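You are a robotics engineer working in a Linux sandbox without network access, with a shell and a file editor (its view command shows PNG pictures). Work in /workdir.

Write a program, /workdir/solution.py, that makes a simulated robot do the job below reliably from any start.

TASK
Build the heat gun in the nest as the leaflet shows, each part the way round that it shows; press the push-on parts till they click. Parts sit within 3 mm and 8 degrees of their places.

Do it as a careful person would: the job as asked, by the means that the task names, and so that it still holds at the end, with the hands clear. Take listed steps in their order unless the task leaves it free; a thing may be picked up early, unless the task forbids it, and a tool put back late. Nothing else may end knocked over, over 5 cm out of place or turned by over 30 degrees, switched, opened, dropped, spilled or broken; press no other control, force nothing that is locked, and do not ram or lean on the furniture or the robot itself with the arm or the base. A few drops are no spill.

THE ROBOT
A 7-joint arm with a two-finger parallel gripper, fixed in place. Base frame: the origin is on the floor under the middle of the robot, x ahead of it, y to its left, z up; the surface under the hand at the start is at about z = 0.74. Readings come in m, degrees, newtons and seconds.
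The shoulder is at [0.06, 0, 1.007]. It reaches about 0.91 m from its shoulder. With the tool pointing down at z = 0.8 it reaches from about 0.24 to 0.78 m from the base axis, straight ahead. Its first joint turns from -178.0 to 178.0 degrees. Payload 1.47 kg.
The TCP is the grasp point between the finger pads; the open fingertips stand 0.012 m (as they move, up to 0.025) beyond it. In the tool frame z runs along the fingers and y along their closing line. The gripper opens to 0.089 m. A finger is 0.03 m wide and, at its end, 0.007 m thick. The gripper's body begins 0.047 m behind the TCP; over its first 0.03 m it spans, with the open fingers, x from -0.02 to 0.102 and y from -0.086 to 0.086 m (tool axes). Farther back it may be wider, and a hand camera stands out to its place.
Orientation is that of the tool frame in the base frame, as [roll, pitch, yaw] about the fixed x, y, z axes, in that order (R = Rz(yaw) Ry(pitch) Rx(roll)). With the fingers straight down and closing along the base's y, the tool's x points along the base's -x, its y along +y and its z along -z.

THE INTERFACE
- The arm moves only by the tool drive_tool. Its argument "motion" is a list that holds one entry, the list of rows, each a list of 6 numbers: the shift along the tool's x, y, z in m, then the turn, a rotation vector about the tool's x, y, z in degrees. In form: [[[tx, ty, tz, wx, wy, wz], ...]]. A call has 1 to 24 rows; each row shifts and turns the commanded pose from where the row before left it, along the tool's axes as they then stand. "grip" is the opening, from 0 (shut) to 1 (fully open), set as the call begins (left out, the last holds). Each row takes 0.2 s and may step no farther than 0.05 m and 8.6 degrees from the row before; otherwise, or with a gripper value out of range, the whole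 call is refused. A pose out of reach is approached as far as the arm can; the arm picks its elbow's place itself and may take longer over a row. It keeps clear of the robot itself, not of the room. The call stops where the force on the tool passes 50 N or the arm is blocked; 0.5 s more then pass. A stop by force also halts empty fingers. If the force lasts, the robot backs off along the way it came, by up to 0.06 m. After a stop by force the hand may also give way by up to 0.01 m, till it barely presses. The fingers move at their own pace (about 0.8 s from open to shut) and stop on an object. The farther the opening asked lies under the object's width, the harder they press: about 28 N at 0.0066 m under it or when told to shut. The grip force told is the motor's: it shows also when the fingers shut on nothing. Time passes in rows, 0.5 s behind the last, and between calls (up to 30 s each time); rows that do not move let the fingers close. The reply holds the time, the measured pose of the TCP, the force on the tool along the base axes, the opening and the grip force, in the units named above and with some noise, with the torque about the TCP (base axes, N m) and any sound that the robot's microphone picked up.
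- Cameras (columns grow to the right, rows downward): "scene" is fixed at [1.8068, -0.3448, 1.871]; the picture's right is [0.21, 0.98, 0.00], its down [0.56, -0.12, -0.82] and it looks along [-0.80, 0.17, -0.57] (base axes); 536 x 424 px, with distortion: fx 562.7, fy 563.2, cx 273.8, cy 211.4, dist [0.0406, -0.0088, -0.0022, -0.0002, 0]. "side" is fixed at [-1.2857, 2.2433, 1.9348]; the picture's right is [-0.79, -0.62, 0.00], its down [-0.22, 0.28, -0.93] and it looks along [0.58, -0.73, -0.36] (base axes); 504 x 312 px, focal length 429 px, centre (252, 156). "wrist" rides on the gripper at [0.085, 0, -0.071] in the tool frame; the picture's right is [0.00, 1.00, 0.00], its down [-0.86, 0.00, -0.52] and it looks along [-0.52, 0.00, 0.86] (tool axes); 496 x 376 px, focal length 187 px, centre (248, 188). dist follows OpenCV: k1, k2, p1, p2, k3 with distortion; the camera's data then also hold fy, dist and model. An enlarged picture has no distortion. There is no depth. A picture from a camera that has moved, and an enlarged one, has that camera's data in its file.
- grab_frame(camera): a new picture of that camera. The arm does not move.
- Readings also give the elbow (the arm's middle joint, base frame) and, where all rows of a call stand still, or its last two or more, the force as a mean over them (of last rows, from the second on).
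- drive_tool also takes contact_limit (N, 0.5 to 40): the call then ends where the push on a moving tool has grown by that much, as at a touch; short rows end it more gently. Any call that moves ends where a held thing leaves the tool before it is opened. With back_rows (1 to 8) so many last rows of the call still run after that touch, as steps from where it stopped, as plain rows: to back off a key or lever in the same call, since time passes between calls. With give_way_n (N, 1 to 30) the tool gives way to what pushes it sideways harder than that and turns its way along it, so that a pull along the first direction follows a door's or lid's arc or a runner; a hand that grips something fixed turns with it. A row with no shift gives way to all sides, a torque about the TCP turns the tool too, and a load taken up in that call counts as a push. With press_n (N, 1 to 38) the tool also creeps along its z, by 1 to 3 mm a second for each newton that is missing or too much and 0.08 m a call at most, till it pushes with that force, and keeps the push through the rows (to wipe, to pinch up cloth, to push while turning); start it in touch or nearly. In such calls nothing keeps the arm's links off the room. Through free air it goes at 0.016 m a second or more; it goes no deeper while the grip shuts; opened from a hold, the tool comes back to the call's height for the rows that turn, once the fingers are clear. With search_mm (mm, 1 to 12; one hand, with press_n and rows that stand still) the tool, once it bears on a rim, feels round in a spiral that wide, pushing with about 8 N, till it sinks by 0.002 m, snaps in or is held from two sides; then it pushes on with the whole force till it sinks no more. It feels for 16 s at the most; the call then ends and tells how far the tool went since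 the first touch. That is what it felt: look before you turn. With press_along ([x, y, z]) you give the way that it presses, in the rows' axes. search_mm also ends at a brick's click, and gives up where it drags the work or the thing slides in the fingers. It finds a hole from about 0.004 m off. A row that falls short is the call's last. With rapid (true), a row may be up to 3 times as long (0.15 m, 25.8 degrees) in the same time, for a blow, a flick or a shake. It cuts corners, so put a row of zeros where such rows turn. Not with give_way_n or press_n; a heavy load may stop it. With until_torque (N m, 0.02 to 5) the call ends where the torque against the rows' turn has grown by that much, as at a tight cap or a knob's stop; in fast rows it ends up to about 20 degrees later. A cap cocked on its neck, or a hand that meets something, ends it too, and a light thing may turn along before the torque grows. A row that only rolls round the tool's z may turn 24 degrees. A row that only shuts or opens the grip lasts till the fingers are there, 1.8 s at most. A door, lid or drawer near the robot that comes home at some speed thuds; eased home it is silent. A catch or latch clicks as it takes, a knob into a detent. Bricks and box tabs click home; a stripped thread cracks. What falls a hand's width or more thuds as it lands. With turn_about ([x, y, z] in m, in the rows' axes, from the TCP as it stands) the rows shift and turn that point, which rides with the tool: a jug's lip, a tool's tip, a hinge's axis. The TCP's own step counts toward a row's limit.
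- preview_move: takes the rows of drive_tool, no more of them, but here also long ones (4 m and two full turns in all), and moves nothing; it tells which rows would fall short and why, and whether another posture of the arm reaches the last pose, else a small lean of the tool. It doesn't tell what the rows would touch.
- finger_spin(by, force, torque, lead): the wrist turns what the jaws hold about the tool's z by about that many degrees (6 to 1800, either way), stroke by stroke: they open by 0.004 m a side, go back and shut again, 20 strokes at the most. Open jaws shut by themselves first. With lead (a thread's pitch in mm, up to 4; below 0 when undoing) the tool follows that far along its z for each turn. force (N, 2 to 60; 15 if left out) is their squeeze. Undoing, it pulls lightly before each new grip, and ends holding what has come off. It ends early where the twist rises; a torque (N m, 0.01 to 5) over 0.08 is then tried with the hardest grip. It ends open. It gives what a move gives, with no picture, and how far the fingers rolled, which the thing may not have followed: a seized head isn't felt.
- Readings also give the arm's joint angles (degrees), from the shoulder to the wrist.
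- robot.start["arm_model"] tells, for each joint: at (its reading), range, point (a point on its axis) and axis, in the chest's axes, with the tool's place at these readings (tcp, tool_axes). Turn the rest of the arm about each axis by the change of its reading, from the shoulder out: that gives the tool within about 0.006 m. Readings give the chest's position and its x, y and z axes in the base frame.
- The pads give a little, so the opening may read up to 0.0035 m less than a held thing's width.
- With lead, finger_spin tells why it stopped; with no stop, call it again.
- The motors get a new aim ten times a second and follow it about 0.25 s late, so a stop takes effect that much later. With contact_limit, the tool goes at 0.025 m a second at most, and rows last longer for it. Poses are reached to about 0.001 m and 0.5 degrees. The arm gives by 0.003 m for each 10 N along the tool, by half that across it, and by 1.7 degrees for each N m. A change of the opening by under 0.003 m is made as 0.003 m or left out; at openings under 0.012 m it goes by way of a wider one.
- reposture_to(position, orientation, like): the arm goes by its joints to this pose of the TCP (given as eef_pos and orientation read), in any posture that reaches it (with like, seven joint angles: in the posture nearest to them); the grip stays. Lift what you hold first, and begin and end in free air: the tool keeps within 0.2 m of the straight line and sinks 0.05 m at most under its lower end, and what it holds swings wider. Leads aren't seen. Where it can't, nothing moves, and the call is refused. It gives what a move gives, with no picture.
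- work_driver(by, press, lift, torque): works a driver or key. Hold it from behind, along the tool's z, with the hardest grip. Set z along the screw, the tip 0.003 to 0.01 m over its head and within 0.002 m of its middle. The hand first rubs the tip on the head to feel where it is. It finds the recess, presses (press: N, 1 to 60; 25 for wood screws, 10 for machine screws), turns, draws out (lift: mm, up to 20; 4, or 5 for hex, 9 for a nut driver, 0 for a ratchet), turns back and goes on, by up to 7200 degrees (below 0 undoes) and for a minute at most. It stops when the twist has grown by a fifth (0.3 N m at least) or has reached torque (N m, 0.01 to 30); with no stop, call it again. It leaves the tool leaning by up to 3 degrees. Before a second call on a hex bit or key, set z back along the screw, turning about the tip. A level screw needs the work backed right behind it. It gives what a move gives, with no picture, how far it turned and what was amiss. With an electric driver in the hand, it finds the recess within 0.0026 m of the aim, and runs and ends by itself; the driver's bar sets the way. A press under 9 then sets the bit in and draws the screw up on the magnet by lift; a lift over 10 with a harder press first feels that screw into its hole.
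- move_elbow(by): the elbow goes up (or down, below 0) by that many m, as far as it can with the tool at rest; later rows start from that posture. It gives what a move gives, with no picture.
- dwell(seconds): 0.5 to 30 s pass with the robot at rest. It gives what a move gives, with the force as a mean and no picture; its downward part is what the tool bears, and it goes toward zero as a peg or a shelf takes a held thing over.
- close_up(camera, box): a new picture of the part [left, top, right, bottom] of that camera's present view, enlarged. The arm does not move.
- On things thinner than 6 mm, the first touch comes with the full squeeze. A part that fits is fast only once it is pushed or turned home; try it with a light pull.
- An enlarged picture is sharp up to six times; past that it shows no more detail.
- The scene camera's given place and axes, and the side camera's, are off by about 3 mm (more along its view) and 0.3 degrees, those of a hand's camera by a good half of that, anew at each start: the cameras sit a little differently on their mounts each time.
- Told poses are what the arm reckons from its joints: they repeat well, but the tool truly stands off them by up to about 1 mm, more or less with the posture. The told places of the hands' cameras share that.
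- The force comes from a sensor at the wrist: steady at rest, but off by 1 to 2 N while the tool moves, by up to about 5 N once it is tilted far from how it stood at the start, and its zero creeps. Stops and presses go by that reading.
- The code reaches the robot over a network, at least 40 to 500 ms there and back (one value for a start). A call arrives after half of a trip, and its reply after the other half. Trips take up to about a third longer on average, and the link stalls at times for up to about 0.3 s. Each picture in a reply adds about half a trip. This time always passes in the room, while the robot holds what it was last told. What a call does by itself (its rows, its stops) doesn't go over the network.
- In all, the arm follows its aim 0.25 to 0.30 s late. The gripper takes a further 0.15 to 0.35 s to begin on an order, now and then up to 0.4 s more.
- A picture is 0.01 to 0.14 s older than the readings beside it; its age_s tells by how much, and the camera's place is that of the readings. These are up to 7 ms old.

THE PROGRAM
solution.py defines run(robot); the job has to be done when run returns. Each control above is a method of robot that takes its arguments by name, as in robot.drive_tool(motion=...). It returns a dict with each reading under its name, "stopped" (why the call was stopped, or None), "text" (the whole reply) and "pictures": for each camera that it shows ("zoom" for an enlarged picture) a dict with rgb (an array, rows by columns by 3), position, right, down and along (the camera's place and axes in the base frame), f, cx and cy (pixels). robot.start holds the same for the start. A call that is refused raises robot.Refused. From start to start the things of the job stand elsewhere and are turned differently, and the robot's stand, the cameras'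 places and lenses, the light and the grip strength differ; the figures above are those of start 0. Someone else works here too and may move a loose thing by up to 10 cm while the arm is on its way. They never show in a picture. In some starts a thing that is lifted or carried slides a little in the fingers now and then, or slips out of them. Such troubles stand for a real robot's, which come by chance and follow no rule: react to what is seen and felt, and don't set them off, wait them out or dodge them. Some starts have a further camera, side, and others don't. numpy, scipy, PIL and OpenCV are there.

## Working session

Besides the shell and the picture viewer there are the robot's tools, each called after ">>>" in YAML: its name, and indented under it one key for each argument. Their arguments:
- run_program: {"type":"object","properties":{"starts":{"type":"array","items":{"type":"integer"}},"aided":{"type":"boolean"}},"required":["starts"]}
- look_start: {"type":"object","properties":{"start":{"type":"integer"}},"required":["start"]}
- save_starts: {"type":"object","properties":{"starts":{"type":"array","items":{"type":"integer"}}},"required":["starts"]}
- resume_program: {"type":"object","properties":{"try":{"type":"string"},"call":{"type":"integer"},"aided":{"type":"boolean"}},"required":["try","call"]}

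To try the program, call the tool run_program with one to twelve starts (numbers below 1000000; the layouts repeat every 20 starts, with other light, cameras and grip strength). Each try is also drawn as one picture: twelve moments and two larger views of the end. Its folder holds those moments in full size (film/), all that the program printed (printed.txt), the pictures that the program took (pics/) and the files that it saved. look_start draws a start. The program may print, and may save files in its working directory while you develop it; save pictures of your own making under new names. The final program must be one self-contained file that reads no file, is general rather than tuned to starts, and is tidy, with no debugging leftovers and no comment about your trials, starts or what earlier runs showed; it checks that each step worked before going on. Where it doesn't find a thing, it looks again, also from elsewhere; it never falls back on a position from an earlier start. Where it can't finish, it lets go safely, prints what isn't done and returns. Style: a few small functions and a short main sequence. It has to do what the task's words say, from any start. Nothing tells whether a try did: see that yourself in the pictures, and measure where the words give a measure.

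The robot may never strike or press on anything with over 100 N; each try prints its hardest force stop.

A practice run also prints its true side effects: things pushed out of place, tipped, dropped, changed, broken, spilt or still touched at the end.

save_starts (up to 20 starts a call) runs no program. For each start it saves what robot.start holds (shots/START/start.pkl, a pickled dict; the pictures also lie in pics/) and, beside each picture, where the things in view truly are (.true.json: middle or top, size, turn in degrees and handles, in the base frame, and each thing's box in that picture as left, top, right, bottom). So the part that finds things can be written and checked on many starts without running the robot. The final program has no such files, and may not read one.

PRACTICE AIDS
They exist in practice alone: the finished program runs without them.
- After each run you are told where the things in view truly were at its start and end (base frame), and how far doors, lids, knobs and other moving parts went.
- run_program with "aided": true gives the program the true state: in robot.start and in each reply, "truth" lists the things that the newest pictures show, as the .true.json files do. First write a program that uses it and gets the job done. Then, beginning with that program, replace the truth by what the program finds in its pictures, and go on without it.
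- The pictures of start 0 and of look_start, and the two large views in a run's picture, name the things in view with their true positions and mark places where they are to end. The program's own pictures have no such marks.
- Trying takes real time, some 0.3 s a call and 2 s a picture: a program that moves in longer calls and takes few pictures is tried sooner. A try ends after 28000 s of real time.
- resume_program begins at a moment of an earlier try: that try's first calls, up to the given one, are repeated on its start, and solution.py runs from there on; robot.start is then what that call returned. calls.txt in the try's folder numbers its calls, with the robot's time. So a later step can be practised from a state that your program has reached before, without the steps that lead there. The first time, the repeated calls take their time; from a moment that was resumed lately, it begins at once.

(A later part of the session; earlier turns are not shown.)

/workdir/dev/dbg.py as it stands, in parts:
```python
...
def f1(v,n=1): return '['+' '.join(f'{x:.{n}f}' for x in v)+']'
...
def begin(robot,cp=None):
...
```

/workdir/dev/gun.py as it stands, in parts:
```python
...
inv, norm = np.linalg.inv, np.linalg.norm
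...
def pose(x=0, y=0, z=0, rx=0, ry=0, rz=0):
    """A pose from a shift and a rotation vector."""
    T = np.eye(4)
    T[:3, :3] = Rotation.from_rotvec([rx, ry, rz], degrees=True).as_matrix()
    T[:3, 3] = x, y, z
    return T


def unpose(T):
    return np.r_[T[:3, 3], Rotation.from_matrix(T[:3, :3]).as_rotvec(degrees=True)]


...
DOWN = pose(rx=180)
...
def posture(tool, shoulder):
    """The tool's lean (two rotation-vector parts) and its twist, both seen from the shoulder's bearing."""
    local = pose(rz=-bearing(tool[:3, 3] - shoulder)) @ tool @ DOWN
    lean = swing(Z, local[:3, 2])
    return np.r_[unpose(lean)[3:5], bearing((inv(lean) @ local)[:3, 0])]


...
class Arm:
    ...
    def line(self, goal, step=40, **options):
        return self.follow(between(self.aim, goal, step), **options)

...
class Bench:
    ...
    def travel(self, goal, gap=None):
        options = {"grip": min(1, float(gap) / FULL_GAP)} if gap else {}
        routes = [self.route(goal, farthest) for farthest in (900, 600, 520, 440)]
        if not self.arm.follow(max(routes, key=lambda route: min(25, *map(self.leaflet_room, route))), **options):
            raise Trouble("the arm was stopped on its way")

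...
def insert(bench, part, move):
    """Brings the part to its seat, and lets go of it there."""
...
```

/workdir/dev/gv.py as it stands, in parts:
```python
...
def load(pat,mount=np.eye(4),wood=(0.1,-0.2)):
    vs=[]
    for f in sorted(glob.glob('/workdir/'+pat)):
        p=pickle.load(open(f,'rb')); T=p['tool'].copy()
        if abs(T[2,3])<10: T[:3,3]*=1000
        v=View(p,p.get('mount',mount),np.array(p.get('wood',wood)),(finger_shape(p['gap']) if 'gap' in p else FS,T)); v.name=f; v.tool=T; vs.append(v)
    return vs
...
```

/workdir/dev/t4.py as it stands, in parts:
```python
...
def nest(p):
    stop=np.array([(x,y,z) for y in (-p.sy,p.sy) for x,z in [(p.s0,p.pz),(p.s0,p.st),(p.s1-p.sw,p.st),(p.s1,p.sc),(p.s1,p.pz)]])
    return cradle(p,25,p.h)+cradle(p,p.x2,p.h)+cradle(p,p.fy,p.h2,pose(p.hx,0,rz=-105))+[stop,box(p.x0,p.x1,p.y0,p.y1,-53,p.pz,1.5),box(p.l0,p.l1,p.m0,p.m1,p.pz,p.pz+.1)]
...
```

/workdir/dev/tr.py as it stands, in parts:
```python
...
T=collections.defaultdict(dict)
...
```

```bash
cd /workdir && cat src/e_arm.py src/f_finding.py src/g_building.py
```

```text
# ---------------------------------------------------------------- the arm

CAMERA = np.array([85, 0, -72])
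FULL_GAP = 88.8


class Trouble(Exception):
    """A step did not go as planned."""


class Lost(Trouble):
    """A thing is not where it was thought to be."""

    def __init__(self, thing):
        super().__init__(f"the {thing.name} is not where it was")
        self.thing = thing


def between(a, b, step):
    """Poses on the straight way from a to b, b included."""
    move = unpose(inv(a) @ b)
    count = int(max(norm(move[:3]) / step, norm(move[3:]) / 7.5)) + 1
    return [a @ pose(*move * (i + 1) / count) for i in range(count)]


class Arm:
    """The robot's controls in terms of poses. `load` is the part in the fingers and `held` its pose in the tool's frame."""

    def __init__(self, robot):
        self.robot, self.reply, self.lens = robot, robot.start, robot.start["pictures"]["wrist"]
        self.shoulder = np.multiply(robot.start["chest position"], 1000) + 60 * X
        self.aim, self.camera = self.tool, inv(self.tool) @ camera_pose(self.lens)
        self.mount, self.wood, self.load, self.held, self.clicked = pose(), None, None, None, False

    @property
    def tool(self):
        turn = Rotation.from_euler("xyz", self.reply["orientation"], degrees=True)
        return pose(*np.multiply(self.reply["eef_pos"], 1000), *turn.as_rotvec(degrees=True))

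    @property
    def gap(self):
        return 1000 * self.reply["finger_gap"]

    @property
    def force(self):
        return np.array(self.reply["contact_force"])

    def twist_posture(self):
        """The present posture, its twist counted the way round that the wrist is wound."""
        rx, ry, twist = posture(self.tool, self.shoulder)
        wound = abs(twist) > 140 and twist * self.reply["joint angles"][6] > 0
        return np.array([rx, ry, twist - 360 * np.sign(twist) * wound])

    def drive(self, poses, **options):
        """One call through the poses. The commanded pose is tracked, and drawn toward the measured one."""
        way = [self.aim, *poses]
        rows = [(unpose(inv(a) @ b) / [1000, 1000, 1000, 1, 1, 1]).tolist() for a, b in zip(way, way[1:])]
        self.reply = self.robot.drive_tool(motion=[rows], **options)
        self.clicked |= "click" in self.reply["text"]
        off = unpose(inv(way[-1]) @ self.tool)
        if self.reply["stopped"] or norm(self.force) < 4:
            self.aim = way[-1] @ pose(*off * (1 if self.reply["stopped"] or norm(off) > 2 else 0.35))
        else:
            self.aim = way[-1]
        if self.load and "left the tool" in self.reply["text"]:
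            raise Lost(self.load)
        return not self.reply["stopped"]

    def follow(self, poses, **options):
        """Drives the tool through the poses; False if it was stopped on the way."""
        return all(self.drive(poses[i:i + 24], **options) for i in range(0, len(poses), 24))

    def line(self, goal, step=40, **options):
        return self.follow(between(self.aim, goal, step), **options)

    def settle(self, goal, way):
        """Goes to a pose, and comes in again while the tool stands too far off it across the way."""
        self.line(goal, 3)
        for side in X, Y, -X, -Y:
            if norm(np.cross(apply(goal, 25 * Z) - apply(self.tool, 25 * Z), way)) < 0.4:
                break
            self.follow([pose(*1.5 * np.cross(way, side + Z) - 1.5 * way) @ goal, pose(*-way) @ goal, goal])

    def grip(self, gap):
        self.drive([self.aim], grip=min(1, float(gap) / FULL_GAP))

    def view(self, point=None, size=None):
        """A picture, enlarged to `size` around a point if one is given."""
        frame, centre = np.array(self.lens["rgb"].shape[1::-1]), np.array([self.lens["cx"], self.lens["cy"]])
        half = frame / 2
        if point is not None:
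            q = apply(inv(self.tool @ self.camera), point)
            half = half * np.clip(self.lens["f"] * size * norm(q) / q[2] ** 2 / frame[1], 1 / 6, 1)
            centre = centre + self.lens["f"] * q[:2] / q[2]
        centre = np.clip(centre, half, frame - half)
        picture = self.robot.close_up(camera="wrist", box=[*map(float, centre - half), *map(float, centre + half)])["pictures"]["zoom"]
        view = View(picture, self.mount, self.wood, (finger_shape(round(self.gap, 1)), camera_pose(picture) @ inv(self.camera)))
        return view


# ---------------------------------------------------------------- finding things

TILES = (310, 270), (530, 330), (760, 360)
HEADROOM = 108
SURE = 0.36


class Bench:
    """The table, what is known of the things on it, and the ways to look at them."""

    def __init__(self, arm):
        self.arm, self.table, self.top = arm, 740, None
        self.leaflet, self.nest, self.rack = fixtures()
        self.parts = gun_parts()
        self.things = {thing.name: thing for thing in [self.leaflet, self.nest, self.rack, *self.parts]}

    def known(self, *but):
        """Shapes and poses of all that has been found."""
        if self.arm.load:
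            self.arm.load.pose = self.arm.tool @ self.arm.held
        return [(thing.shape, thing.pose) for thing in self.things.values() if thing.pose is not None and thing not in but]

    def relief(self, place, *but):
        return Relief(place, self.table, self.known(*but))

    def bulk(self):
        """Points on the hand and on what it holds, in the tool's frame."""
        load = [apply(self.arm.held, self.arm.load.shape.corners)] if self.arm.load else []
        return np.concatenate([hand(self.arm.gap), *load])

    def raised(self, tool):
        """The pose, lifted till it clears all that lies on the table."""
        return pose(z=max(0, self.table + HEADROOM - apply(tool, self.bulk())[:, 2].min())) @ tool

    def leaflet_room(self, tool):
        if self.leaflet.pose is None:
            return np.inf
        planes = self.leaflet.shape.faces[-1] @ inv(self.leaflet.pose)
        return (apply(tool, self.bulk()) @ planes[:, :3].T + planes[:, 3]).max(1).min()

    def route(self, goal, farthest):
        """Poses that lead up, round the shoulder at no more than a distance, and down to the goal."""
        shoulder, ends = self.arm.shoulder, []
        for tool, lean_and_twist in (self.arm.tool, self.arm.twist_posture()), (goal, posture(goal, self.arm.shoulder)):
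            arm = self.raised(tool)[:3, 3] - shoulder
            ends.append(np.r_[min(norm(arm[:2]), farthest), bearing(arm), arm[2], lean_and_twist])
        change = np.abs(ends[1] - ends[0])
        count = int(max(norm(change[:3] * [1, 10, 1]) / 36, (change[1] + norm(change[3:])) / 7.2)) + 2
        arc = [self.raised(from_posture(shoulder + apply(pose(rz=azimuth), [r, 0, z]), rest, shoulder))
               for r, azimuth, z, *rest in np.linspace(*ends, count)]
        keys = [self.arm.aim, self.raised(self.arm.aim), *arc, self.raised(goal), goal]
        return [T for a, b in zip(keys, keys[1:]) for T in between(a, b, 40)]

    def travel(self, goal, gap=None):
        options = {"grip": min(1, float(gap) / FULL_GAP)} if gap else {}
        routes = [self.route(goal, farthest) for farthest in (900, 600, 520, 440)]
        if not self.arm.follow(max(routes, key=lambda route: min(25, *map(self.leaflet_room, route))), **options):
            raise Trouble("the arm was stopped on its way")

    def overlook(self, point, twists=(0, 60, -60, 120, -120), height=200):
        """Brings the camera over a point of the table."""
        def cost(tool):
            return strain(self.raised(tool), self.arm.shoulder) + max(0, 30 - self.leaflet_room(self.raised(tool)))
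        tools = [from_posture(np.r_[point[:2], self.table], (0, lean, twist), self.arm.shoulder) for lean in (0, 15, -15, -30) for twist in twists]
        tools = [pose(*height * unit(Z - aslant * tool[:3, 2])) @ tool @ pose(*-CAMERA) for tool in tools for aslant in (0, 9)]
        self.travel(self.raised(min(tools, key=cost)), FULL_GAP)

    def scan(self, shift=0):
        """Wide views and enlarged tiles of the whole table."""
        views = []
        for azimuth in np.arange(90, -91, -30) * np.sign(bearing(self.arm.tool[:3, 3] - self.arm.shoulder) + 0.1) + shift:
            station = pose(*self.arm.shoulder[:2], self.table, rz=azimuth)
            self.travel(station @ pose(580, 0, 430, ry=-25) @ DOWN @ pose(*-CAMERA), FULL_GAP)
            views.append([self.arm.view(), *[self.arm.view(apply(station, r * X), size) for r, size in TILES]])
        wide, tiles = [row[0] for row in views], [tile for row in views for tile in row[1:]]
        self.arm.wood = wood_colour(tiles)
        for view in wide + tiles:
            view.wood = self.arm.wood
        self.top = table_top(tiles, self.table)
        return wide, tiles

    def on_table(self, point, margin=0):
        column, row = np.clip(apply(inv(GROUND), point)[:2], 0, np.array(self.top.shape[::-1]) - 1).astype(int)
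        return grown(self.top, -margin - 1)[row, column]

    def spots(self, views):
        """Where the views show something on the table that is not known yet."""
        return patches(unknown_cells(views, self.table, self.known()), self.table)

    def find_large(self, thing, wide, tiles):
        """Looks for a large thing around the patches of its colour."""
        found = []
        for spot, _ in patches(ground(tiles, self.table, self.known(), thing.colour) & self.top, self.table)[:4]:
            view = min(wide, key=lambda view: norm(view.eye - spot))
            T, _ = search(thing, view, list(lying_poses(thing, thing.rests[:1], spot)), 0.9 * thing.shape.radius, self.known())
            if T is not None and self.on_table(apply(T, thing.shape.centre)):
                found.append(fit(thing.shape, T, [tile for tile in tiles if tile.shows(thing.shape, T)] or [view], FLAT, 5, self.known()))
        T, score = max(found, key=lambda entry: entry[1], default=(None, 0))
        thing.pose = T if score > SURE else None

    def find_rack(self, wide, tiles):
        """Looks for the rack with the parts that it holds."""
        load = [solid for name, place in RACK_PLACES.items() for solid in placed(place, *self.things[name].shape.solids)]
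        full = Thing("full rack", "brown", Shape(self.rack.shape.solids[0], *load, bulk=self.rack.shape.solids[1:], step=2.5))
        self.find_large(full, wide, tiles)
        if full.pose is not None:
            self.rack.pose = full.pose
            for name, place in RACK_PLACES.items():
                self.things[name].pose = full.pose @ place

    def calibrate(self):
        """Measures the nest, the table's height and the camera's mount."""
        views, finger_views = [], []
        for twist in 120, 40, -40, -120:
            self.overlook(self.nest.centre, [twist], 230)
            views += [self.arm.view(apply(self.nest.pose, point), 130) for point in ([25, 0, -25], [139, 0, -25], [60, -155, -25])]
            finger_views.append(self.arm.view(self.arm.tool[:3, 3], 90))
        self.nest.pose, self.arm.mount = calibrate(self.nest.shape, self.nest.pose, views, finger_views)
        self.table = self.nest.pose[2, 3] - NEST_HEIGHT

    def identify(self, spots, every_rest):
        """Looks closely at each spot and shares the spots out among the missing parts."""
        missing = [part for part in self.parts if part.pose is None]
        found = []
        for spot, radius in sorted(spots, key=lambda entry: bearing(entry[0])):
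            self.overlook(spot)
            view = self.arm.view(spot, 2 * radius + 70)
            if any(norm(other - spot) < radius + 15 for other, _ in self.spots([view])):
                found.append([search(part, view, list(lying_poses(part, part.rests[:None if every_rest else 1], spot)), radius + 10, self.known())
                              for part in missing])
        if found:
            for i, j in zip(*linear_sum_assignment([[score ** 2 for _, score in row] for row in found], maximize=True)):
                if found[i][j][1] > SURE:
                    missing[j].pose = found[i][j][0]

    def find_again(self, part, hints):
        """Looks for a part near the poses where it was last known, and else all over the table."""
        part.pose, part.seated = None, False
        for hint in hints:
            middle = apply(hint, part.shape.centre)
            self.overlook(middle, height=200 + part.shape.radius)
            close, wide = self.arm.view(middle, 2 * part.shape.radius + 70), self.arm.view(middle, 2 * part.shape.radius + 240)
            T, score = search(part, close, [about(middle, pose(rz=yaw)) @ hint for yaw in range(-30, 31, 6)], 25, self.known())
            if score > 1.3 * SURE:
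                part.pose = T
            elif part.shape.radius > 100:
                self.find_large(part, [wide], [wide])
            else:
                self.identify(self.spots([wide]), every_rest=True)
            if part.pose is not None:
                return
        self.survey()

    def survey(self):
        """Finds whatever is missing, looking again from other places if need be."""
        for attempt, shift in enumerate((0, 15, -8)):
            wide, tiles = self.scan(shift)
            for thing in self.leaflet, self.nest, self.things["lower half"], self.things["upper half"]:
                if thing.pose is None:
                    self.find_large(thing, wide, tiles)
            if self.rack.pose is None:
                self.find_rack(wide, tiles)
            if self.leaflet.pose is not None and self.nest.pose is not None:
                if np.allclose(self.arm.mount, pose()):
                    self.calibrate()
                self.identify(self.spots(tiles), every_rest=attempt > 0)
            missing = [name for name, thing in self.things.items() if thing.pose is None]
            if not missing:
                return
        raise Trouble("not found: " + ", ".join(missing))


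# ---------------------------------------------------------------- building

def sight(bench, thing, tool, point, size, slack, gap=None):
    """Measures a thing from beside a tool pose and from that pose, where the tool stays. Gives the last view."""
    arm, views = bench.arm, []
    aside = bench.raised(pose(*-75 * unit(tool[:3, 0] * [1, 1, 0])) @ tool)
    if strain(aside, arm.shoulder) < np.inf and bench.leaflet_room(aside) > 15:
        bench.travel(aside, gap)
        views.append(arm.view(point, size))
    bench.travel(tool, gap)
    views.append(arm.view(point, size))
    T, _ = fit(thing.shape, thing.pose, views, slack, 2, bench.known(), thing.pose if thing.seated else np.eye(4))
    if match(views[-1], thing.shape, T, bench.known()) < 0.8 * SURE:
        raise Lost(thing)
    thing.pose = T
    return views[-1]


def take(bench, part, move):
    """Looks at the part once more, and takes it up as planned."""
    arm, part.pose = bench.arm, move.source
    gap, tip = open_gap(move.width, move.spread), finger_tip(move.width)
    rise = apply(part.pose, part.shape.corners)[:, 2].max() - apply(part.pose @ move.grasp, hand(gap))[:, 2].min()
    sight(bench, part, pose(z=rise + 12) @ part.pose @ move.grasp, part.centre, 2 * part.shape.radius + 15, (3, 3, 1, 0.5, 0.5, 5), gap)
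    tool = part.pose @ move.grasp
    arm.settle(pose(z=rise + 2) @ tool, Z)
    arm.line(tool, 3, contact_limit=6)
    if norm(arm.tool[:3, 3] - tool[:3, 3]) > 2.5:
        raise Trouble("the fingers met something")
    x, _, z, _, ry, _ = unpose(inv(arm.tool) @ tool)
    arm.grip(0)
    if not -4 < arm.gap - move.width < 1.5:
        raise Trouble("the grip missed")
    arm.load, arm.held = part, pose(x, 0, z, 0, ry, 0) @ inv(move.grasp)
    part.origin, part.seated = part.pose, False


def measure_hold(bench):
    """Measures how the load sits in the fingers."""
    arm, part = bench.arm, bench.arm.load
    others = bench.known()
    view = arm.view(part.centre, 2 * part.shape.radius + 10)
    tool = view.fingers[1]
    T, score = fit(part.shape, tool @ arm.held, [view], (0.3, 0.3, 0.3, 0.5, 2, 0.5), 1.5, others, tool)
    arm.held = inv(tool) @ T


def let_go(bench, width):
    arm, part = bench.arm, bench.arm.load
    part.pose = arm.tool @ arm.held
    arm.grip(open_gap(width, 2))
    arm.load = None


def lay_down(bench, part, move):
    """Stands the part on the table."""
    arm = bench.arm
    bench.travel(pose(z=15) @ move.goal @ inv(arm.held))
    measure_hold(bench)
    arm.line(pose(z=-2) @ move.goal @ inv(arm.held), 1, contact_limit=3)
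    let_go(bench, move.width)
    part.pose = move.goal


def insert(bench, part, move):
    """Brings the part to its seat, and lets go of it there."""
    arm, base = bench.arm, bench.things[part.base]
    way = bench.nest.pose[:3, :3] @ (-Z if part.push is None else part.push)
    seat = inv(base.pose) @ move.goal

    def tool(back):
        return pose(*-back * way) @ base.pose @ seat @ inv(arm.held)

    sight(bench, base, tool(part.depth + 8), apply(move.goal, part.shape.centre), max(130, 2 * part.shape.radius), (0.5, 0.5, 0.5, 0.2, 0.2, 0.2))
    measure_hold(bench)
    arm.settle(tool(part.depth + 2), way)
    arm.line(tool(move.short - 0.7), 1.5, contact_limit=5)
    lack = way @ (tool(0) - arm.tool)[:3, 3]
    if lack > move.short + 2.5:
        raise Trouble("it does not go in")
    let_go(bench, move.width)
    part.pose, part.seated = base.pose @ seat, True


def plan_seating(bench, part):
    base = bench.things[part.base]
    goal = base.pose @ inv(base.seat) @ part.seat
    way = bench.nest.pose[:3, :3] @ (-Z if part.push is None else part.push)
    path = [-back * way for back in (part.depth / 2, part.depth + 8)] if abs(way[2]) < 0.5 else []
    return plan_move(part, [goal @ T for T in part.alike], bench.relief(part.centre, part), bench.relief(goal[:3, 3], part),
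                     bench.arm.shoulder, path, 6 * (part.push is None))


def check_seat(bench, part):
    seat = part.pose
    sight(bench, part, pose(z=45) @ bench.arm.tool, part.centre, 2 * part.shape.radius + 15, (2, 2, 2, 3, 3, 3))
    print(part.name, "off", unpose(inv(seat) @ part.pose))


def recover(bench, part):
    """Frees the hand after a mishap, and finds the part again."""
    arm = bench.arm
    hints = [part.pose] if arm.load is None else [part.origin]
    arm.load = None
    arm.line(bench.raised(arm.aim))
    bench.find_again(part, hints)


def fit_part(bench, part):
    for _ in range(4):
        try:
            move = plan_seating(bench, part)
            take(bench, part, move)
            insert(bench, part, move)
            break
        except Lost as lost:
            if lost.thing is not part:
                raise
            recover(bench, part)
    check_seat(bench, part)
```

```bash
cd /workdir && cat dev/dbg.py dev/show.py dev/ed.py dev/mk.py dev/t11.py dev/tr.py solution.py; ls runs; ls runs/015_start15 | head -30
```

```text
"""dev wrapper: tracing, checkpoints"""
import sys,os,pickle,time,importlib,functools,traceback
sys.path.insert(0,'/workdir/dev')
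import mk, gun
from gun import *
np.set_printoptions(precision=2,suppress=True,linewidth=200)
S=dict(n=0,pic=0,arm=None,bench=None,depth=0)
def P(*a): print(' '*S['depth']+' '.join(str(x) for x in a),flush=True)
def f1(v,n=1): return '['+' '.join(f'{x:.{n}f}' for x in v)+']'
class Rob:
    def __init__(s,r): s.r=r; s.start=r.start; s.Refused=r.Refused
    def __getattr__(s,name):
        f=getattr(s.r,name)
        def g(**k):
            try: r=f(**k)
            except s.r.Refused as e: P('REFUSED',name,e); raise
            S['n']+=1
            if name!='close_up':
                rows=np.array(k['motion'][0]) if 'motion' in k else np.zeros((0,6))
                opt={a:(round(b,3) if isinstance(b,float) else b) for a,b in k.items() if a!='motion'}
                if 'eef_pos' not in r: P(name,r['text']); return r
                extra=[l for l in r['text'].split('\n') if l.split(':')[0] not in ('time','eef_pos','orientation','contact_force','torque','finger_gap','grasp_force','joint angles','elbow','chest position','chest axes','mean force',"joints allow a turn about the tool's z of",'') and not l.startswith('truth')]
                P(f"#{S['n']} t{r['time']:.0f} {len(rows)}r {f1(rows[:,:3].sum(0)*1000)} {opt or ''} -> {f1(np.array(r['eef_pos'])*1000)} F{f1(r['contact_force'])} M{f1(r['torque'],2)} g{r['finger_gap']*1000:.1f}/{r['grasp_force']:.0f}",' | '.join(extra)[:400])
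            return r
        return g
def wrap_fn(obj,name,show):
    f=getattr(obj,name)
    @functools.wraps(f)
    def g(*a,**k):
        t=time.process_time(); r=f(*a,**k); show(r,time.process_time()-t,*a,**k); return r
    setattr(obj,name,g)
def trace(obj,name,label):
    f=getattr(obj,name)
    def g(*a,**k):
        P('>',name,label(*a,**k)); S['depth']+=1
        try: return f(*a,**k)
        except gun.Trouble as e: P('!!',name,e); raise
        finally: S['depth']-=1
    setattr(obj,name,g)
def nameof(shape):
    return next((n for n,t in S['bench'].things.items() if t.shape is shape),'?')
def draw(v,items,others=()):
    im=np.ascontiguousarray(v.rgb[...,::-1])
    for s,T in items:
        p,n=v.seen(s,T,others)
        if len(p)<3: continue
        o,w=v.edge_offsets(v.project(p),n,max(.8,.15*v.f/norm(v.eye-p.mean(0))))
        for u,ww in zip(v.project(p),w): cv2.circle(im,tuple((u*16).astype(int)),12,(255,255,0) if ww>.4 else (255,0,255),-1,cv2.LINE_AA,4)
    return im
def on_view(v,t,arm,*a):
    S['pic']+=1; v.n=S['n']; os.makedirs('w',exist_ok=True); b=S['bench']
    pickle.dump(dict(rgb=v.rgb,f=v.f,centre=v.centre,camera=v.camera,tool=v.fingers[1],gap=arm.gap,wood=v.wood,mount=arm.mount,held=arm.held,load=arm.load and arm.load.name,poses={n:t.pose for n,t in b.things.items()}),open(f'w/{v.n}.pkl','wb'))
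def on_fit(r,t,shape,T,views,slack=None,reach=2,others=(),axes=np.eye(4)):
    if sys._getframe(2).f_code.co_name in ('search','<listcomp>'): return
    c=apply(T,shape.centre); F=pose(*c,*unpose(axes)[3:]); d=unpose(inv(F)@r[0]@inv(T)@F)
    P('fit',nameof(shape),[v.n for v in views][:4],f1(d,2),f'score {r[1]:.2f}',f1([gun.match(v,shape,r[0],others) for v in views[:4]],2))
    os.makedirs('fit',exist_ok=True)
    if len(views)<=3:
        for v in views: cv2.imwrite(f'fit/{v.n}.png',draw(v,[(shape,r[0])],others))
def on_plan(m,t,part,goals,here,there,sh,*a):
    if m is None: P('plan',part.name,'NONE',f'{t:.1f}s'); return
    U=inv(S['bench'].nest.pose)@m.goal@m.grasp
    P('plan',part.name,f'{t:.1f}s merit {m.merit:.1f} w{m.width} spread {m.spread} short {m.short:.1f} tip',f1(apply(U,[0,0,finger_tip(m.width)])),'z',f1(U[:3,2],2),'x',f1(U[:3,0],2),'pick',f1(posture(m.source@m.grasp,sh),0),'place',f1(posture(m.goal@m.grasp,sh),0))
def on_search(r,t,thing,view,*a):
    if r[1]>.3: P('search',thing.name,view.n,f'{r[1]:.2f}',f1(apply(r[0],thing.shape.centre)))
wrap_fn(gun.Arm,'view',on_view); wrap_fn(gun,'fit',on_fit); wrap_fn(gun,'plan_move',on_plan); wrap_fn(gun,'search',on_search)
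wrap_fn(gun,'calibrate',lambda r,t,sh,T,vs,fv:P('calibrated nest',f1(unpose(r[0]),2),'mount',f1(unpose(r[1]),2),f1([gun.match(v,sh,r[0],()) for v in vs],2),f1([gun.match(v,*v.fingers,()) for v in fv],2)))
def on_line(r,t,arm,poses,**k):
    g=poses[-1]
    if len(poses)>1 and norm(poses[-2][:3,3]-g[:3,3])<4: P('   lack(gun)',f1((apply(g,25*Z)-apply(arm.tool,25*Z))@(S['bench'].nest.pose[:3,:3]),2),f1(unpose(inv(arm.tool)@g)[3:],2))
wrap_fn(gun.Arm,'follow',on_line)
for n,f in list(vars(gun).items()):
    if callable(f) and hasattr(f,'__code__') and f.__code__.co_varnames[:1]==('bench',) and f.__code__.co_argcount:
        trace(gun,n,lambda b,*a,**k: getattr(a[0],'name','') if a else '')
ARM=('mount','wood','held','shoulder','camera','lens')
def checkpoint(name):
    b=S['bench']; a=b.arm
    st=dict(n=S['n'],arm={k:getattr(a,k) for k in ARM},load=a.load and a.load.name,table=b.table,top=b.top,things={n:(t.pose,t.seated) for n,t in b.things.items()})
    pickle.dump(st,open(f'cp_{name.replace(" ","_")}.pkl','wb')); P(f'== checkpoint {name} call {S["n"]}')
def begin(robot,cp=None):
    sys.tracebacklimit=-2
    r=Rob(robot)
    if cp:
        st=pickle.load(open('/workdir/runs/'+cp,'rb')); r.start=dict(robot.start); r.start['pictures']={'wrist':st['arm']['lens']}
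        if 'eef_pos' not in r.start or 'chest position' not in r.start: r.start.update(robot.dwell(seconds=0.5)); r.start['pictures']={'wrist':st['arm']['lens']}; st['n']+=1
    a=gun.Arm(r); b=gun.Bench(a); S['bench']=b
    if cp:
        for k,v in st['arm'].items(): setattr(a,k,v)
        S['n']=st['n']; b.table,b.top=st['table'],st['top']; a.load=st['load'] and b.things[st['load']]
        for n,(T,s) in st['things'].items(): b.things[n].pose,b.things[n].seated=T,s
    return b
"""show.py RUN n1 n2 ... [-c cols] [-s scale]: sheet of fit overlays (f123) or raw pictures (123)"""
import sys,cv2,pickle,numpy as np,glob
a=sys.argv[1:]; cols=3; sc=1
if '-c' in a: i=a.index('-c'); cols=int(a[i+1]); del a[i:i+2]
if '-s' in a: i=a.index('-s'); sc=float(a[i+1]); del a[i:i+2]
d=glob.glob(f'/workdir/runs/{a[0]}*')[0]; ims=[]
for n in a[1:]:
    im=cv2.imread(f'{d}/fit/{n[1:]}.png') if n[0]=='f' else np.ascontiguousarray(pickle.load(open(f'{d}/w/{n}.pkl','rb'))['rgb'][...,::-1])
    im=cv2.resize(im,None,fx=sc,fy=sc,interpolation=cv2.INTER_CUBIC if sc>1 else cv2.INTER_AREA)
    cv2.putText(im,n,(4,16),0,.55,(0,0,255),2); ims.append(im)
cols=min(cols,len(ims)); ims+=[ims[0]*0]*(-len(ims)%cols)
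cv2.imwrite('/workdir/v/a.png',np.vstack([np.hstack(ims[i:i+cols]) for i in range(0,len(ims),cols)]))
def sub(f,a,b,n=1):
    f='/workdir/'+f; s=open(f).read(); assert s.count(a)>=1,(f,a); assert n==0 or s.count(a)==n,(f,a,s.count(a)); open(f,'w').write(s.replace(a,b))
def cut(f,a,b,new):
    f='/workdir/'+f; s=open(f).read(); i=s.index(a); j=s.index(b,i) if b else len(s); open(f,'w').write(s[:i]+new+s[j:])
"""concatenate src/*.py -> dev/gun.py"""
import glob
open('/workdir/dev/gun.py','w').write(''.join(open(f).read() for f in sorted(glob.glob('/workdir/src/*.py'))))
from gv import *
import sys
parts=gun_parts(); leaf,nest,rack=fixtures(); SH=np.array([60,0,1007.])
print(len(hand(20)),len(BODY))
nest.pose=pose(515.05,194.45,793,rz=-90.07)@pose(-4.04); rack.pose=pose(577.6,-314.2,740,rz=-79.3); leaf.pose=pose(725,86,740,rz=-3)
s=15
for p in parts:
    if p.name in RACK_PLACES: p.pose=rack.pose@RACK_PLACES[p.name]; continue
    t=tr.T[NAMES.get(p.name,p.name)].get(s,dict(centre=(.343,-.327),yaw=0)); r=p.rests[0]; c=apply(r,(p.shape.corners.min(0)+p.shape.corners.max(0))/2)
    p.pose=pose(t['centre'][0]*1000,t['centre'][1]*1000,740,rz=t['yaw'])@pose(*-c[:2])@r
for p in parts:
    if p.name=='fan wheel': p.pose=pose(400,-100,740,rz=-80)@p.rests[1]
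    t=time.time(); others=[(q.shape,q.pose) for q in parts+[leaf,nest,rack] if q is not p]
    around=Relief(p.centre,740,others); there=Relief(apply(nest.pose@p.seat,p.shape.centre),740,others); t1=time.time()-t
    way=nest.pose[:3,:3]@(-Z if p.push is None else p.push)
    path=[-way*p.depth/2,-way*(p.depth+3)] if abs(way[2])<.5 else []
    m=plan_move(p,[nest.pose@p.seat@a for a in p.alike],around,there,SH,path,0 if p.push is not None else 6)
    if m:
        U=inv(nest.pose)@m.goal@m.grasp; tip=apply(U,[0,0,finger_tip(m.width)])
        print(f'{p.name:11s} {t1:.1f} {time.time()-t:.1f}s merit {m.merit:.1f} w{m.width} spread {m.spread} short {m.short:.1f} tip',tip,'H',apply(inv(HANDLE),tip)[:2],'z',U[:3,2],'x',U[:3,0],'pick',posture(m.source@m.grasp,SH).round(),there.overlap(m.goal@m.grasp,hand(m.width+4)))
    else: print(p.name,'NONE',time.time()-t)
    p.pose=nest.pose@p.seat
import json,glob,collections
T=collections.defaultdict(dict)
for i in range(20):
    for f in glob.glob(f'/workdir/shots/{i}/pics/*.true.json'):
        for t in json.load(open(f))['things']: T[t['name']][i]=t
if __name__=='__main__':
  for n,d in T.items():
    print(n,{tuple(t['size']) for t in d.values()}, {k for t in d.values() for k in t}-{'name','centre','size','yaw','tilt','foot_top_z','box'})
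    print('  '+' | '.join(f"{i}:{t['centre'][0]:.2f},{t['centre'][1]:.2f},{t['centre'][2]:.3f} y{t['yaw']:.0f} t{t['tilt']}" for i,t in d.items()))
import sys; sys.path.insert(0,'/workdir/dev')
from dbg import *
def run(robot):
    b=begin(robot,'012_start15/cp_survey.pkl')
    for p in b.parts[:4]:
        gun.fit_part(b,p); checkpoint(p.name)
002_start1
003_start0
004_start0
005_start15
006_start15
007_start15
008_start15
009_start15
010_start0
011_start0
011_start13
011_start19
011_start2
011_start5
011_start6
012_start15
013_start15
014_start15
015_start15
calls.txt
cp_heater.pkl
cp_lower_half.pkl
cp_vane_ring.pkl
film
film.png
fit
pics
printed.txt
solution.py
w
```

```bash
cd /workdir && python -c "
import pickle
s=pickle.load(open('shots/15/start.pkl','rb'))
print(s.keys())
for k,v in s['arm_model'].items() if isinstance(s['arm_model'],dict) else enumerate(s['arm_model']): print(k,v)
print(s['joint angles'], s['eef_pos'], s['orientation'], s['chest position'])
for i in range(20):
    s=pickle.load(open(f'shots/{i}/start.pkl','rb')); print(i,s['chest position'],s['joint angles'])
"; grep -n "out of reach" runs/015_start15/printed.txt | cut -c1-420 | head; python dev/tr.py 2>/dev/null | grep -A1 -i "nest" | cut -c1-900
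```

```text
dict_keys(['stopped', 'text', 'time', 'eef_pos', 'orientation', 'contact_force', 'torque', 'finger_gap', 'grasp_force', 'joint angles', 'elbow', 'chest position', 'chest axes', 'pictures', 'arm_model'])
at [69.98, -25.06, -41.82, 124.46, -16.96, 75.41, -144.59]
range [[-175.0, 175.0], [-116.0, 118.0], [-175.0, 175.0], [-3.0, 181.0], [-175.0, 175.0], [-95.0, 178.0], [-175.0, 175.0]]
point [[0.06, 0.0, 0.0], [0.06, 0.0, 0.0], [0.0175, -0.1166, 0.2654], [0.0625, -0.0953, 0.282], [0.3612, 0.0889, 0.2673], [0.3612, 0.0889, 0.2673], [0.4231, 0.1329, 0.1703]]
axis [[0.0, 0.0, 1.0], [-0.9396, 0.3423, 0.0], [-0.145, -0.398, 0.9059], [-0.4935, 0.8226, 0.2824], [0.7891, 0.56, -0.2523], [-0.5787, 0.8155, 0.0001], [-0.0004, -0.0001, -1.0]]
slides [False, False, False, False, False, False, False]
tcp [0.423, 0.1328, 0.0205]
tool_axes [[-1.0, 0.0009, 0.0004], [0.0009, 1.0, -0.0001], [-0.0004, -0.0001, -1.0]]
[70.0, -25.1, -41.8, 124.5, -17.0, 75.4, -144.6] [0.4229, 0.1329, 1.0275] [-180.0, 0.0, 179.9] [0.0001, -0.0, 1.0069]
0 [-0.0, 0.0, 1.007] [27.9, -2.2, -0.2, 102.4, 0.0, 79.8, -152.3]
1 [-0.0001, 0.0001, 1.007] [-29.5, 0.9, -3.5, 107.1, 0.1, 72.0, 147.0]
2 [-0.0, -0.0002, 1.0071] [48.3, 2.7, 0.2, 95.5, 0.0, 81.8, -131.6]
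3 [-0.0, -0.0001, 1.007] [-29.3, 0.8, -3.4, 106.3, 0.0, 72.9, 147.3]
4 [0.0002, 0.0001, 1.0069] [80.8, -43.0, -53.0, 116.5, -33.1, 92.2, -144.9]
5 [-0.0001, 0.0, 1.007] [55.7, -18.9, -41.1, 125.8, -13.1, 69.1, -159.2]
6 [-0.0, -0.0001, 1.007] [54.3, -14.1, -19.8, 119.3, -4.9, 74.1, -143.6]
7 [-0.0001, 0.0, 1.0069] [55.6, -18.4, -36.6, 121.4, -11.3, 73.9, -156.4]
8 [-0.0, 0.0002, 1.0069] [39.5, 1.9, 2.3, 106.8, 0.0, 71.2, -138.1]
9 [-0.0, 0.0001, 1.0069] [84.0, 63.2, -117.0, 121.3, 53.2, 96.4, 133.9]
10 [-0.0, -0.0, 1.0071] [-23.0, -2.1, -0.3, 107.5, 0.1, 74.5, 156.7]
11 [0.0, -0.0001, 1.007] [49.3, 3.1, 0.4, 93.3, -0.1, 83.5, -130.3]
12 [0.0001, -0.0, 1.007] [81.2, -44.9, -51.6, 120.5, -33.6, 91.1, -141.2]
13 [-0.0, -0.0001, 1.0069] [-39.9, -12.8, 3.2, 117.8, 0.7, 74.9, 143.0]
14 [0.0001, 0.0, 1.0068] [-47.5, -25.7, -1.1, 120.6, -0.5, 85.0, 131.6]
15 [0.0001, -0.0, 1.0069] [70.0, -25.1, -41.8, 124.5, -17.0, 75.4, -144.6]
16 [-0.0001, -0.0, 1.0071] [53.7, -18.5, -36.0, 119.7, -11.2, 75.8, -158.1]
17 [-0.0, 0.0001, 1.0071] [-35.7, 1.1, -2.8, 103.4, 0.0, 75.3, 141.5]
18 [-0.0001, 0.0, 1.007] [-34.5, -29.5, 15.6, 124.1, 7.7, 84.5, 158.5]
19 [-0.0001, 0.0002, 1.0069] [41.2, -11.6, 1.7, 107.3, 0.4, 84.2, -137.2]
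211:   #190 t424 10r [113.4 -0.4 -20.7]  -> [515.0 122.9 914.6] F[0.0 1.2 -0.4] M[-0.02 -0.01 -0.02] g27.2/28 out of reach, approached as far as the arm can: row 6 (row 6: joint 5, 6 at its end (1 is at the shoulder); short by 0.016 m and 0.0 degrees)
216:  #194 t432 8r [21.8 0.7 8.7]  -> [513.5 133.2 844.3] F[-0.1 0.4 -0.7] M[-0.01 -0.02 -0.01] g27.2/28 out of reach, approached as far as the arm can: row 2 (row 2: joint 5, 6 at its end (1 is at the shoulder); short by 0.005 m and 0.0 degrees)
218:  #195 t433 3r [20.7 1.5 8.3]  -> [513.2 134.5 834.7] F[0.1 0.3 -0.5] M[0.03 -0.02 -0.04] g27.2/28 out of reach, approached as far as the arm can: row 1 (row 1: joint 5, 6 at its end (1 is at the shoulder); short by 0.012 m and 0.0 degrees)
220:  #196 t434 3r [11.6 1.9 4.8]  -> [512.8 134.5 832.7] F[0.1 0.2 -0.4] M[0.04 -0.01 -0.05] g27.2/28 out of reach, approached as far as the arm can: row 1 (row 1: joint 5, 6 at its end (1 is at the shoulder); short by 0.01 m and 0.0 degrees)
222:  #197 t435 3r [9.9 2.3 3.8]  -> [512.7 135.3 831.6] F[0.0 0.4 -0.6] M[0.00 -0.02 -0.02] g27.2/28 out of reach, approached as far as the arm can: row 1 (row 1: joint 5, 6 at its end (1 is at the shoulder); short by 0.008 m and 0.0 degrees)
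224:  #198 t436 3r [8.6 2.4 3.9]  -> [511.7 135.8 829.2] F[0.2 0.1 -0.8] M[0.02 0.00 -0.04] g27.2/28 out of reach, approached as far as the arm can: row 1 (row 1: joint 5, 6 at its end (1 is at the shoulder); short by 0.006 m and 0.0 degrees)
226:  #199 t438 13r [16.5 3.2 9.0] {'contact_limit': 5} -> [511.4 136.7 821.8] F[0.1 0.5 -0.9] M[-0.04 0.00 -0.03] g27.2/28 out of reach, approached as far as the arm can: row 7 (row 7: joint 5, 6 at its end (1 is at the shoulder); short by 0.004 m and 0.0 degrees)
```

```bash
cd /workdir && sed -n 180,200p runs/015_start15/calls.txt | cut -c1-260; sed -n 195,235p runs/015_start15/printed.txt | cut -c1-220; python - <<'E'
import sys; sys.path.insert(0,'dev')
import tr
print(list(tr.T))
for n in tr.T:
    if 'nest' in n or 'jig' in n:
        print(n,' | '.join(f"{i}:{t['centre'][0]:.2f},{t['centre'][1]:.2f} y{t['yaw']:.0f}" for i,t in tr.T[n].items()))
E
```

```text
180 392.8 s drive_tool
181 392.9 s close_up
182 406.6 s drive_tool
183 406.7 s close_up
184 408.6 s drive_tool
185 413.1 s drive_tool
186 414.4 s drive_tool
187 420.1 s drive_tool
188 421.8 s drive_tool
189 422.0 s close_up
190 424.2 s drive_tool
191 424.4 s close_up
192 425.0 s close_up
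193 430.8 s drive_tool
194 431.9 s drive_tool
195 432.8 s drive_tool
196 433.7 s drive_tool
197 434.6 s drive_tool
198 435.5 s drive_tool
199 437.6 s drive_tool
 > plan_seating motor
  plan motor 10.8s merit 2.3 w27.8 spread 6.0 short 4.8 tip [82.4 -1.2 1.7] z [0.86 -0.01 -0.50] x [-0.50 -0.00 -0.86] pick [-1 -30 -2] place [-57 18 73]
 > take motor
  > sight motor
   #182 t407 21r [-66.0 414.2 20.9] {'grip': 0.448} -> [334.5 -256.3 834.2] F[0.1 -0.2 0.5] M[0.05 0.03 -0.01] g40.0/0 
   fit motor [183] [0.54 -0.51 -0.20 0.10 0.15 0.00] score 0.67 [0.71]
  #184 t409 4r [-4.6 0.3 9.3]  -> [334.3 -257.1 822.8] F[0.3 -0.1 0.2] M[0.03 0.04 -0.02] g40.0/0 
     lack(gun) [0.04 -0.12 0.60] [0.17 0.02 0.15]
  #185 t413 19r [-27.2 -0.0 47.4] {'contact_limit': 6} -> [334.0 -258.1 768.5] F[0.3 0.0 0.5] M[0.03 0.06 -0.04] g40.0/0 
     lack(gun) [-0.91 0.14 -0.00] [0.02 0.02 0.07]
  #186 t414 1r [0.0 -0.0 -0.0] {'grip': 0.0} -> [334.3 -258.1 769.2] F[0.7 -0.1 2.0] M[0.07 0.00 -0.02] g27.2/28 
 > insert motor
  > sight lower half
   #187 t420 24r [247.2 -176.2 -240.5]  -> [508.9 9.2 910.2] F[-0.2 0.1 -0.9] M[-0.04 -0.03 0.00] g27.2/28 
   #188 t422 5r [27.4 -0.0 -46.7]  -> [515.3 63.5 914.0] F[-0.1 0.3 -0.4] M[0.03 -0.03 -0.01] g27.2/28 
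      lack(gun) [0.65 0.06 1.52] [0.09 -0.20 -0.12]
   #190 t424 10r [113.4 -0.4 -20.7]  -> [515.0 122.9 914.6] F[0.0 1.2 -0.4] M[-0.02 -0.01 -0.02] g27.2/28 out of reach, approached as far as the arm can: row 6 (row 6: joint 5, 6 at its end (1 is at the shoulder); short 
   fit lower half [189, 191] [1.52 0.99 1.49 0.42 -0.16 -0.11] score 0.54 [0.45 0.60]
  > measure_hold 
   fit motor [192] [-0.91 -0.05 -0.67 -0.02 0.10 -0.01] score 0.62 [0.66]
  #193 t431 24r [65.0 0.6 26.0]  -> [513.3 133.0 845.9] F[0.2 0.6 -0.3] M[0.03 -0.01 -0.05] g27.2/28 
  #194 t432 8r [21.8 0.7 8.7]  -> [513.5 133.2 844.3] F[-0.1 0.4 -0.7] M[-0.01 -0.02 -0.01] g27.2/28 out of reach, approached as far as the arm can: row 2 (row 2: joint 5, 6 at its end (1 is at the shoulder); short by 0.
     lack(gun) [-3.07 1.54 -22.06] [0.27 0.04 0.01]
  #195 t433 3r [20.7 1.5 8.3]  -> [513.2 134.5 834.7] F[0.1 0.3 -0.5] M[0.03 -0.02 -0.04] g27.2/28 out of reach, approached as far as the arm can: row 1 (row 1: joint 5, 6 at its end (1 is at the shoulder); short by 0.01
     lack(gun) [-1.65 1.83 -12.28] [0.14 -0.46 0.11]
  #196 t434 3r [11.6 1.9 4.8]  -> [512.8 134.5 832.7] F[0.1 0.2 -0.4] M[0.04 -0.01 -0.05] g27.2/28 out of reach, approached as far as the arm can: row 1 (row 1: joint 5, 6 at its end (1 is at the shoulder); short by 0.01
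     lack(gun) [-1.65 2.22 -10.27] [0.14 -0.46 0.11]
  #197 t435 3r [9.9 2.3 3.8]  -> [512.7 135.3 831.6] F[0.0 0.4 -0.6] M[0.00 -0.02 -0.02] g27.2/28 out of reach, approached as far as the arm can: row 1 (row 1: joint 5, 6 at its end (1 is at the shoulder); short by 0.008
     lack(gun) [-0.84 2.28 -9.17] [0.23 -0.46 0.16]
  #198 t436 3r [8.6 2.4 3.9]  -> [511.7 135.8 829.2] F[0.2 0.1 -0.8] M[0.02 0.00 -0.04] g27.2/28 out of reach, approached as far as the arm can: row 1 (row 1: joint 5, 6 at its end (1 is at the shoulder); short by 0.006 
     lack(gun) [-0.41 3.19 -6.88] [0.39 -0.16 -0.44]
  #199 t438 13r [16.5 3.2 9.0] {'contact_limit': 5} -> [511.4 136.7 821.8] F[0.1 0.5 -0.9] M[-0.04 0.00 -0.03] g27.2/28 out of reach, approached as far as the arm can: row 7 (row 7: joint 5, 6 at its end (1 is at the sho
     lack(gun) [0.51 3.41 -11.35] [0.48 -0.16 -0.39]
  !! insert it does not go in
 !! fit_part it does not go in
gun.Trouble: it does not go in
['lower housing half', 'air grille', 'vane ring', 'heater cartridge', 'fan motor', 'ceramic cutout', 'trigger switch', 'speed board', 'block capacitor', 'mains inlet', 'trigger', 'fan wheel', 'upper housing half', 'heat shield', 'spot nozzle', 'grip pad', 'heat knob']
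```

```bash
cd /workdir && python - <<'E'
import pickle,cv2,numpy as np
ims=[]
for i in range(20):
    s=pickle.load(open(f'shots/{i}/start.pkl','rb')); p=s['pictures']['scene']
    xs,ys=np.meshgrid(np.linspace(0.95,0.1,170),np.linspace(0.75,-0.75,300),indexing='ij')
    P=np.stack([xs,ys,0*xs+0.75],-1)-np.array(p['position'])
    z=P@np.array(p['along']); u=p['f']*(P@np.array(p['right']))/z+p['cx']; v=p['f']*(P@np.array(p['down']))/z+p['cy']
    im=cv2.remap(p['rgb'],u.astype('f4'),v.astype('f4'),cv2.INTER_LINEAR)[...,::-1].copy()
    cv2.putText(im,str(i),(3,14),0,.5,(0,0,255),2); ims.append(im)
cv2.imwrite('v/a.png',np.vstack([np.hstack(ims[i:i+4]) for i in range(0,20,4)]))
E
```

```text
(no output)
```

View /workdir/v/a.png

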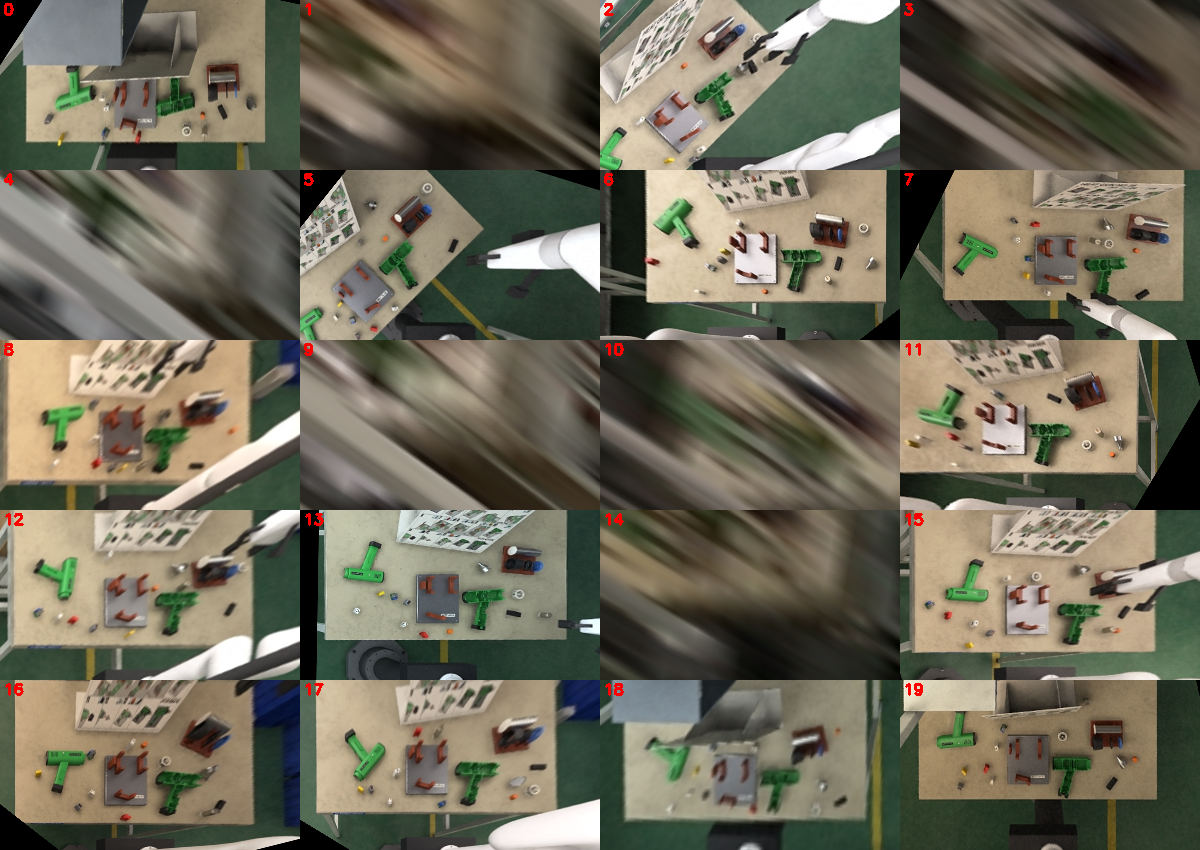

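```bash
cd /workdir && cat > solution.py <<'E'
import sys; sys.path.insert(0,'/workdir/dev')
from dbg import *
def run(robot):
    b=begin(robot,'012_start15/cp_survey.pkl'); a=b.arm
    import io,contextlib
    for flip in (0,180):
      for sgn in (1,-1):
        for t in (30,45,55,65):
            goal=b.nest.pose@pose(80,0,70)@pose(ry=-sgn*t)@DOWN@pose(rz=flip)
            with contextlib.redirect_stdout(io.StringIO()):
                if t==30: b.travel(goal)
                else: a.line(goal)
            print(flip,sgn,t,f1(posture(goal,a.shoulder),0),f1(a.reply['joint angles'],0),f1(a.reply['elbow'],2),f1(unpose(inv(goal)@a.tool),0),'OUT' if 'out of reach' in a.reply['text'] else '', f1(goal[:3,0],1))
E
```

```text
(no output)
```

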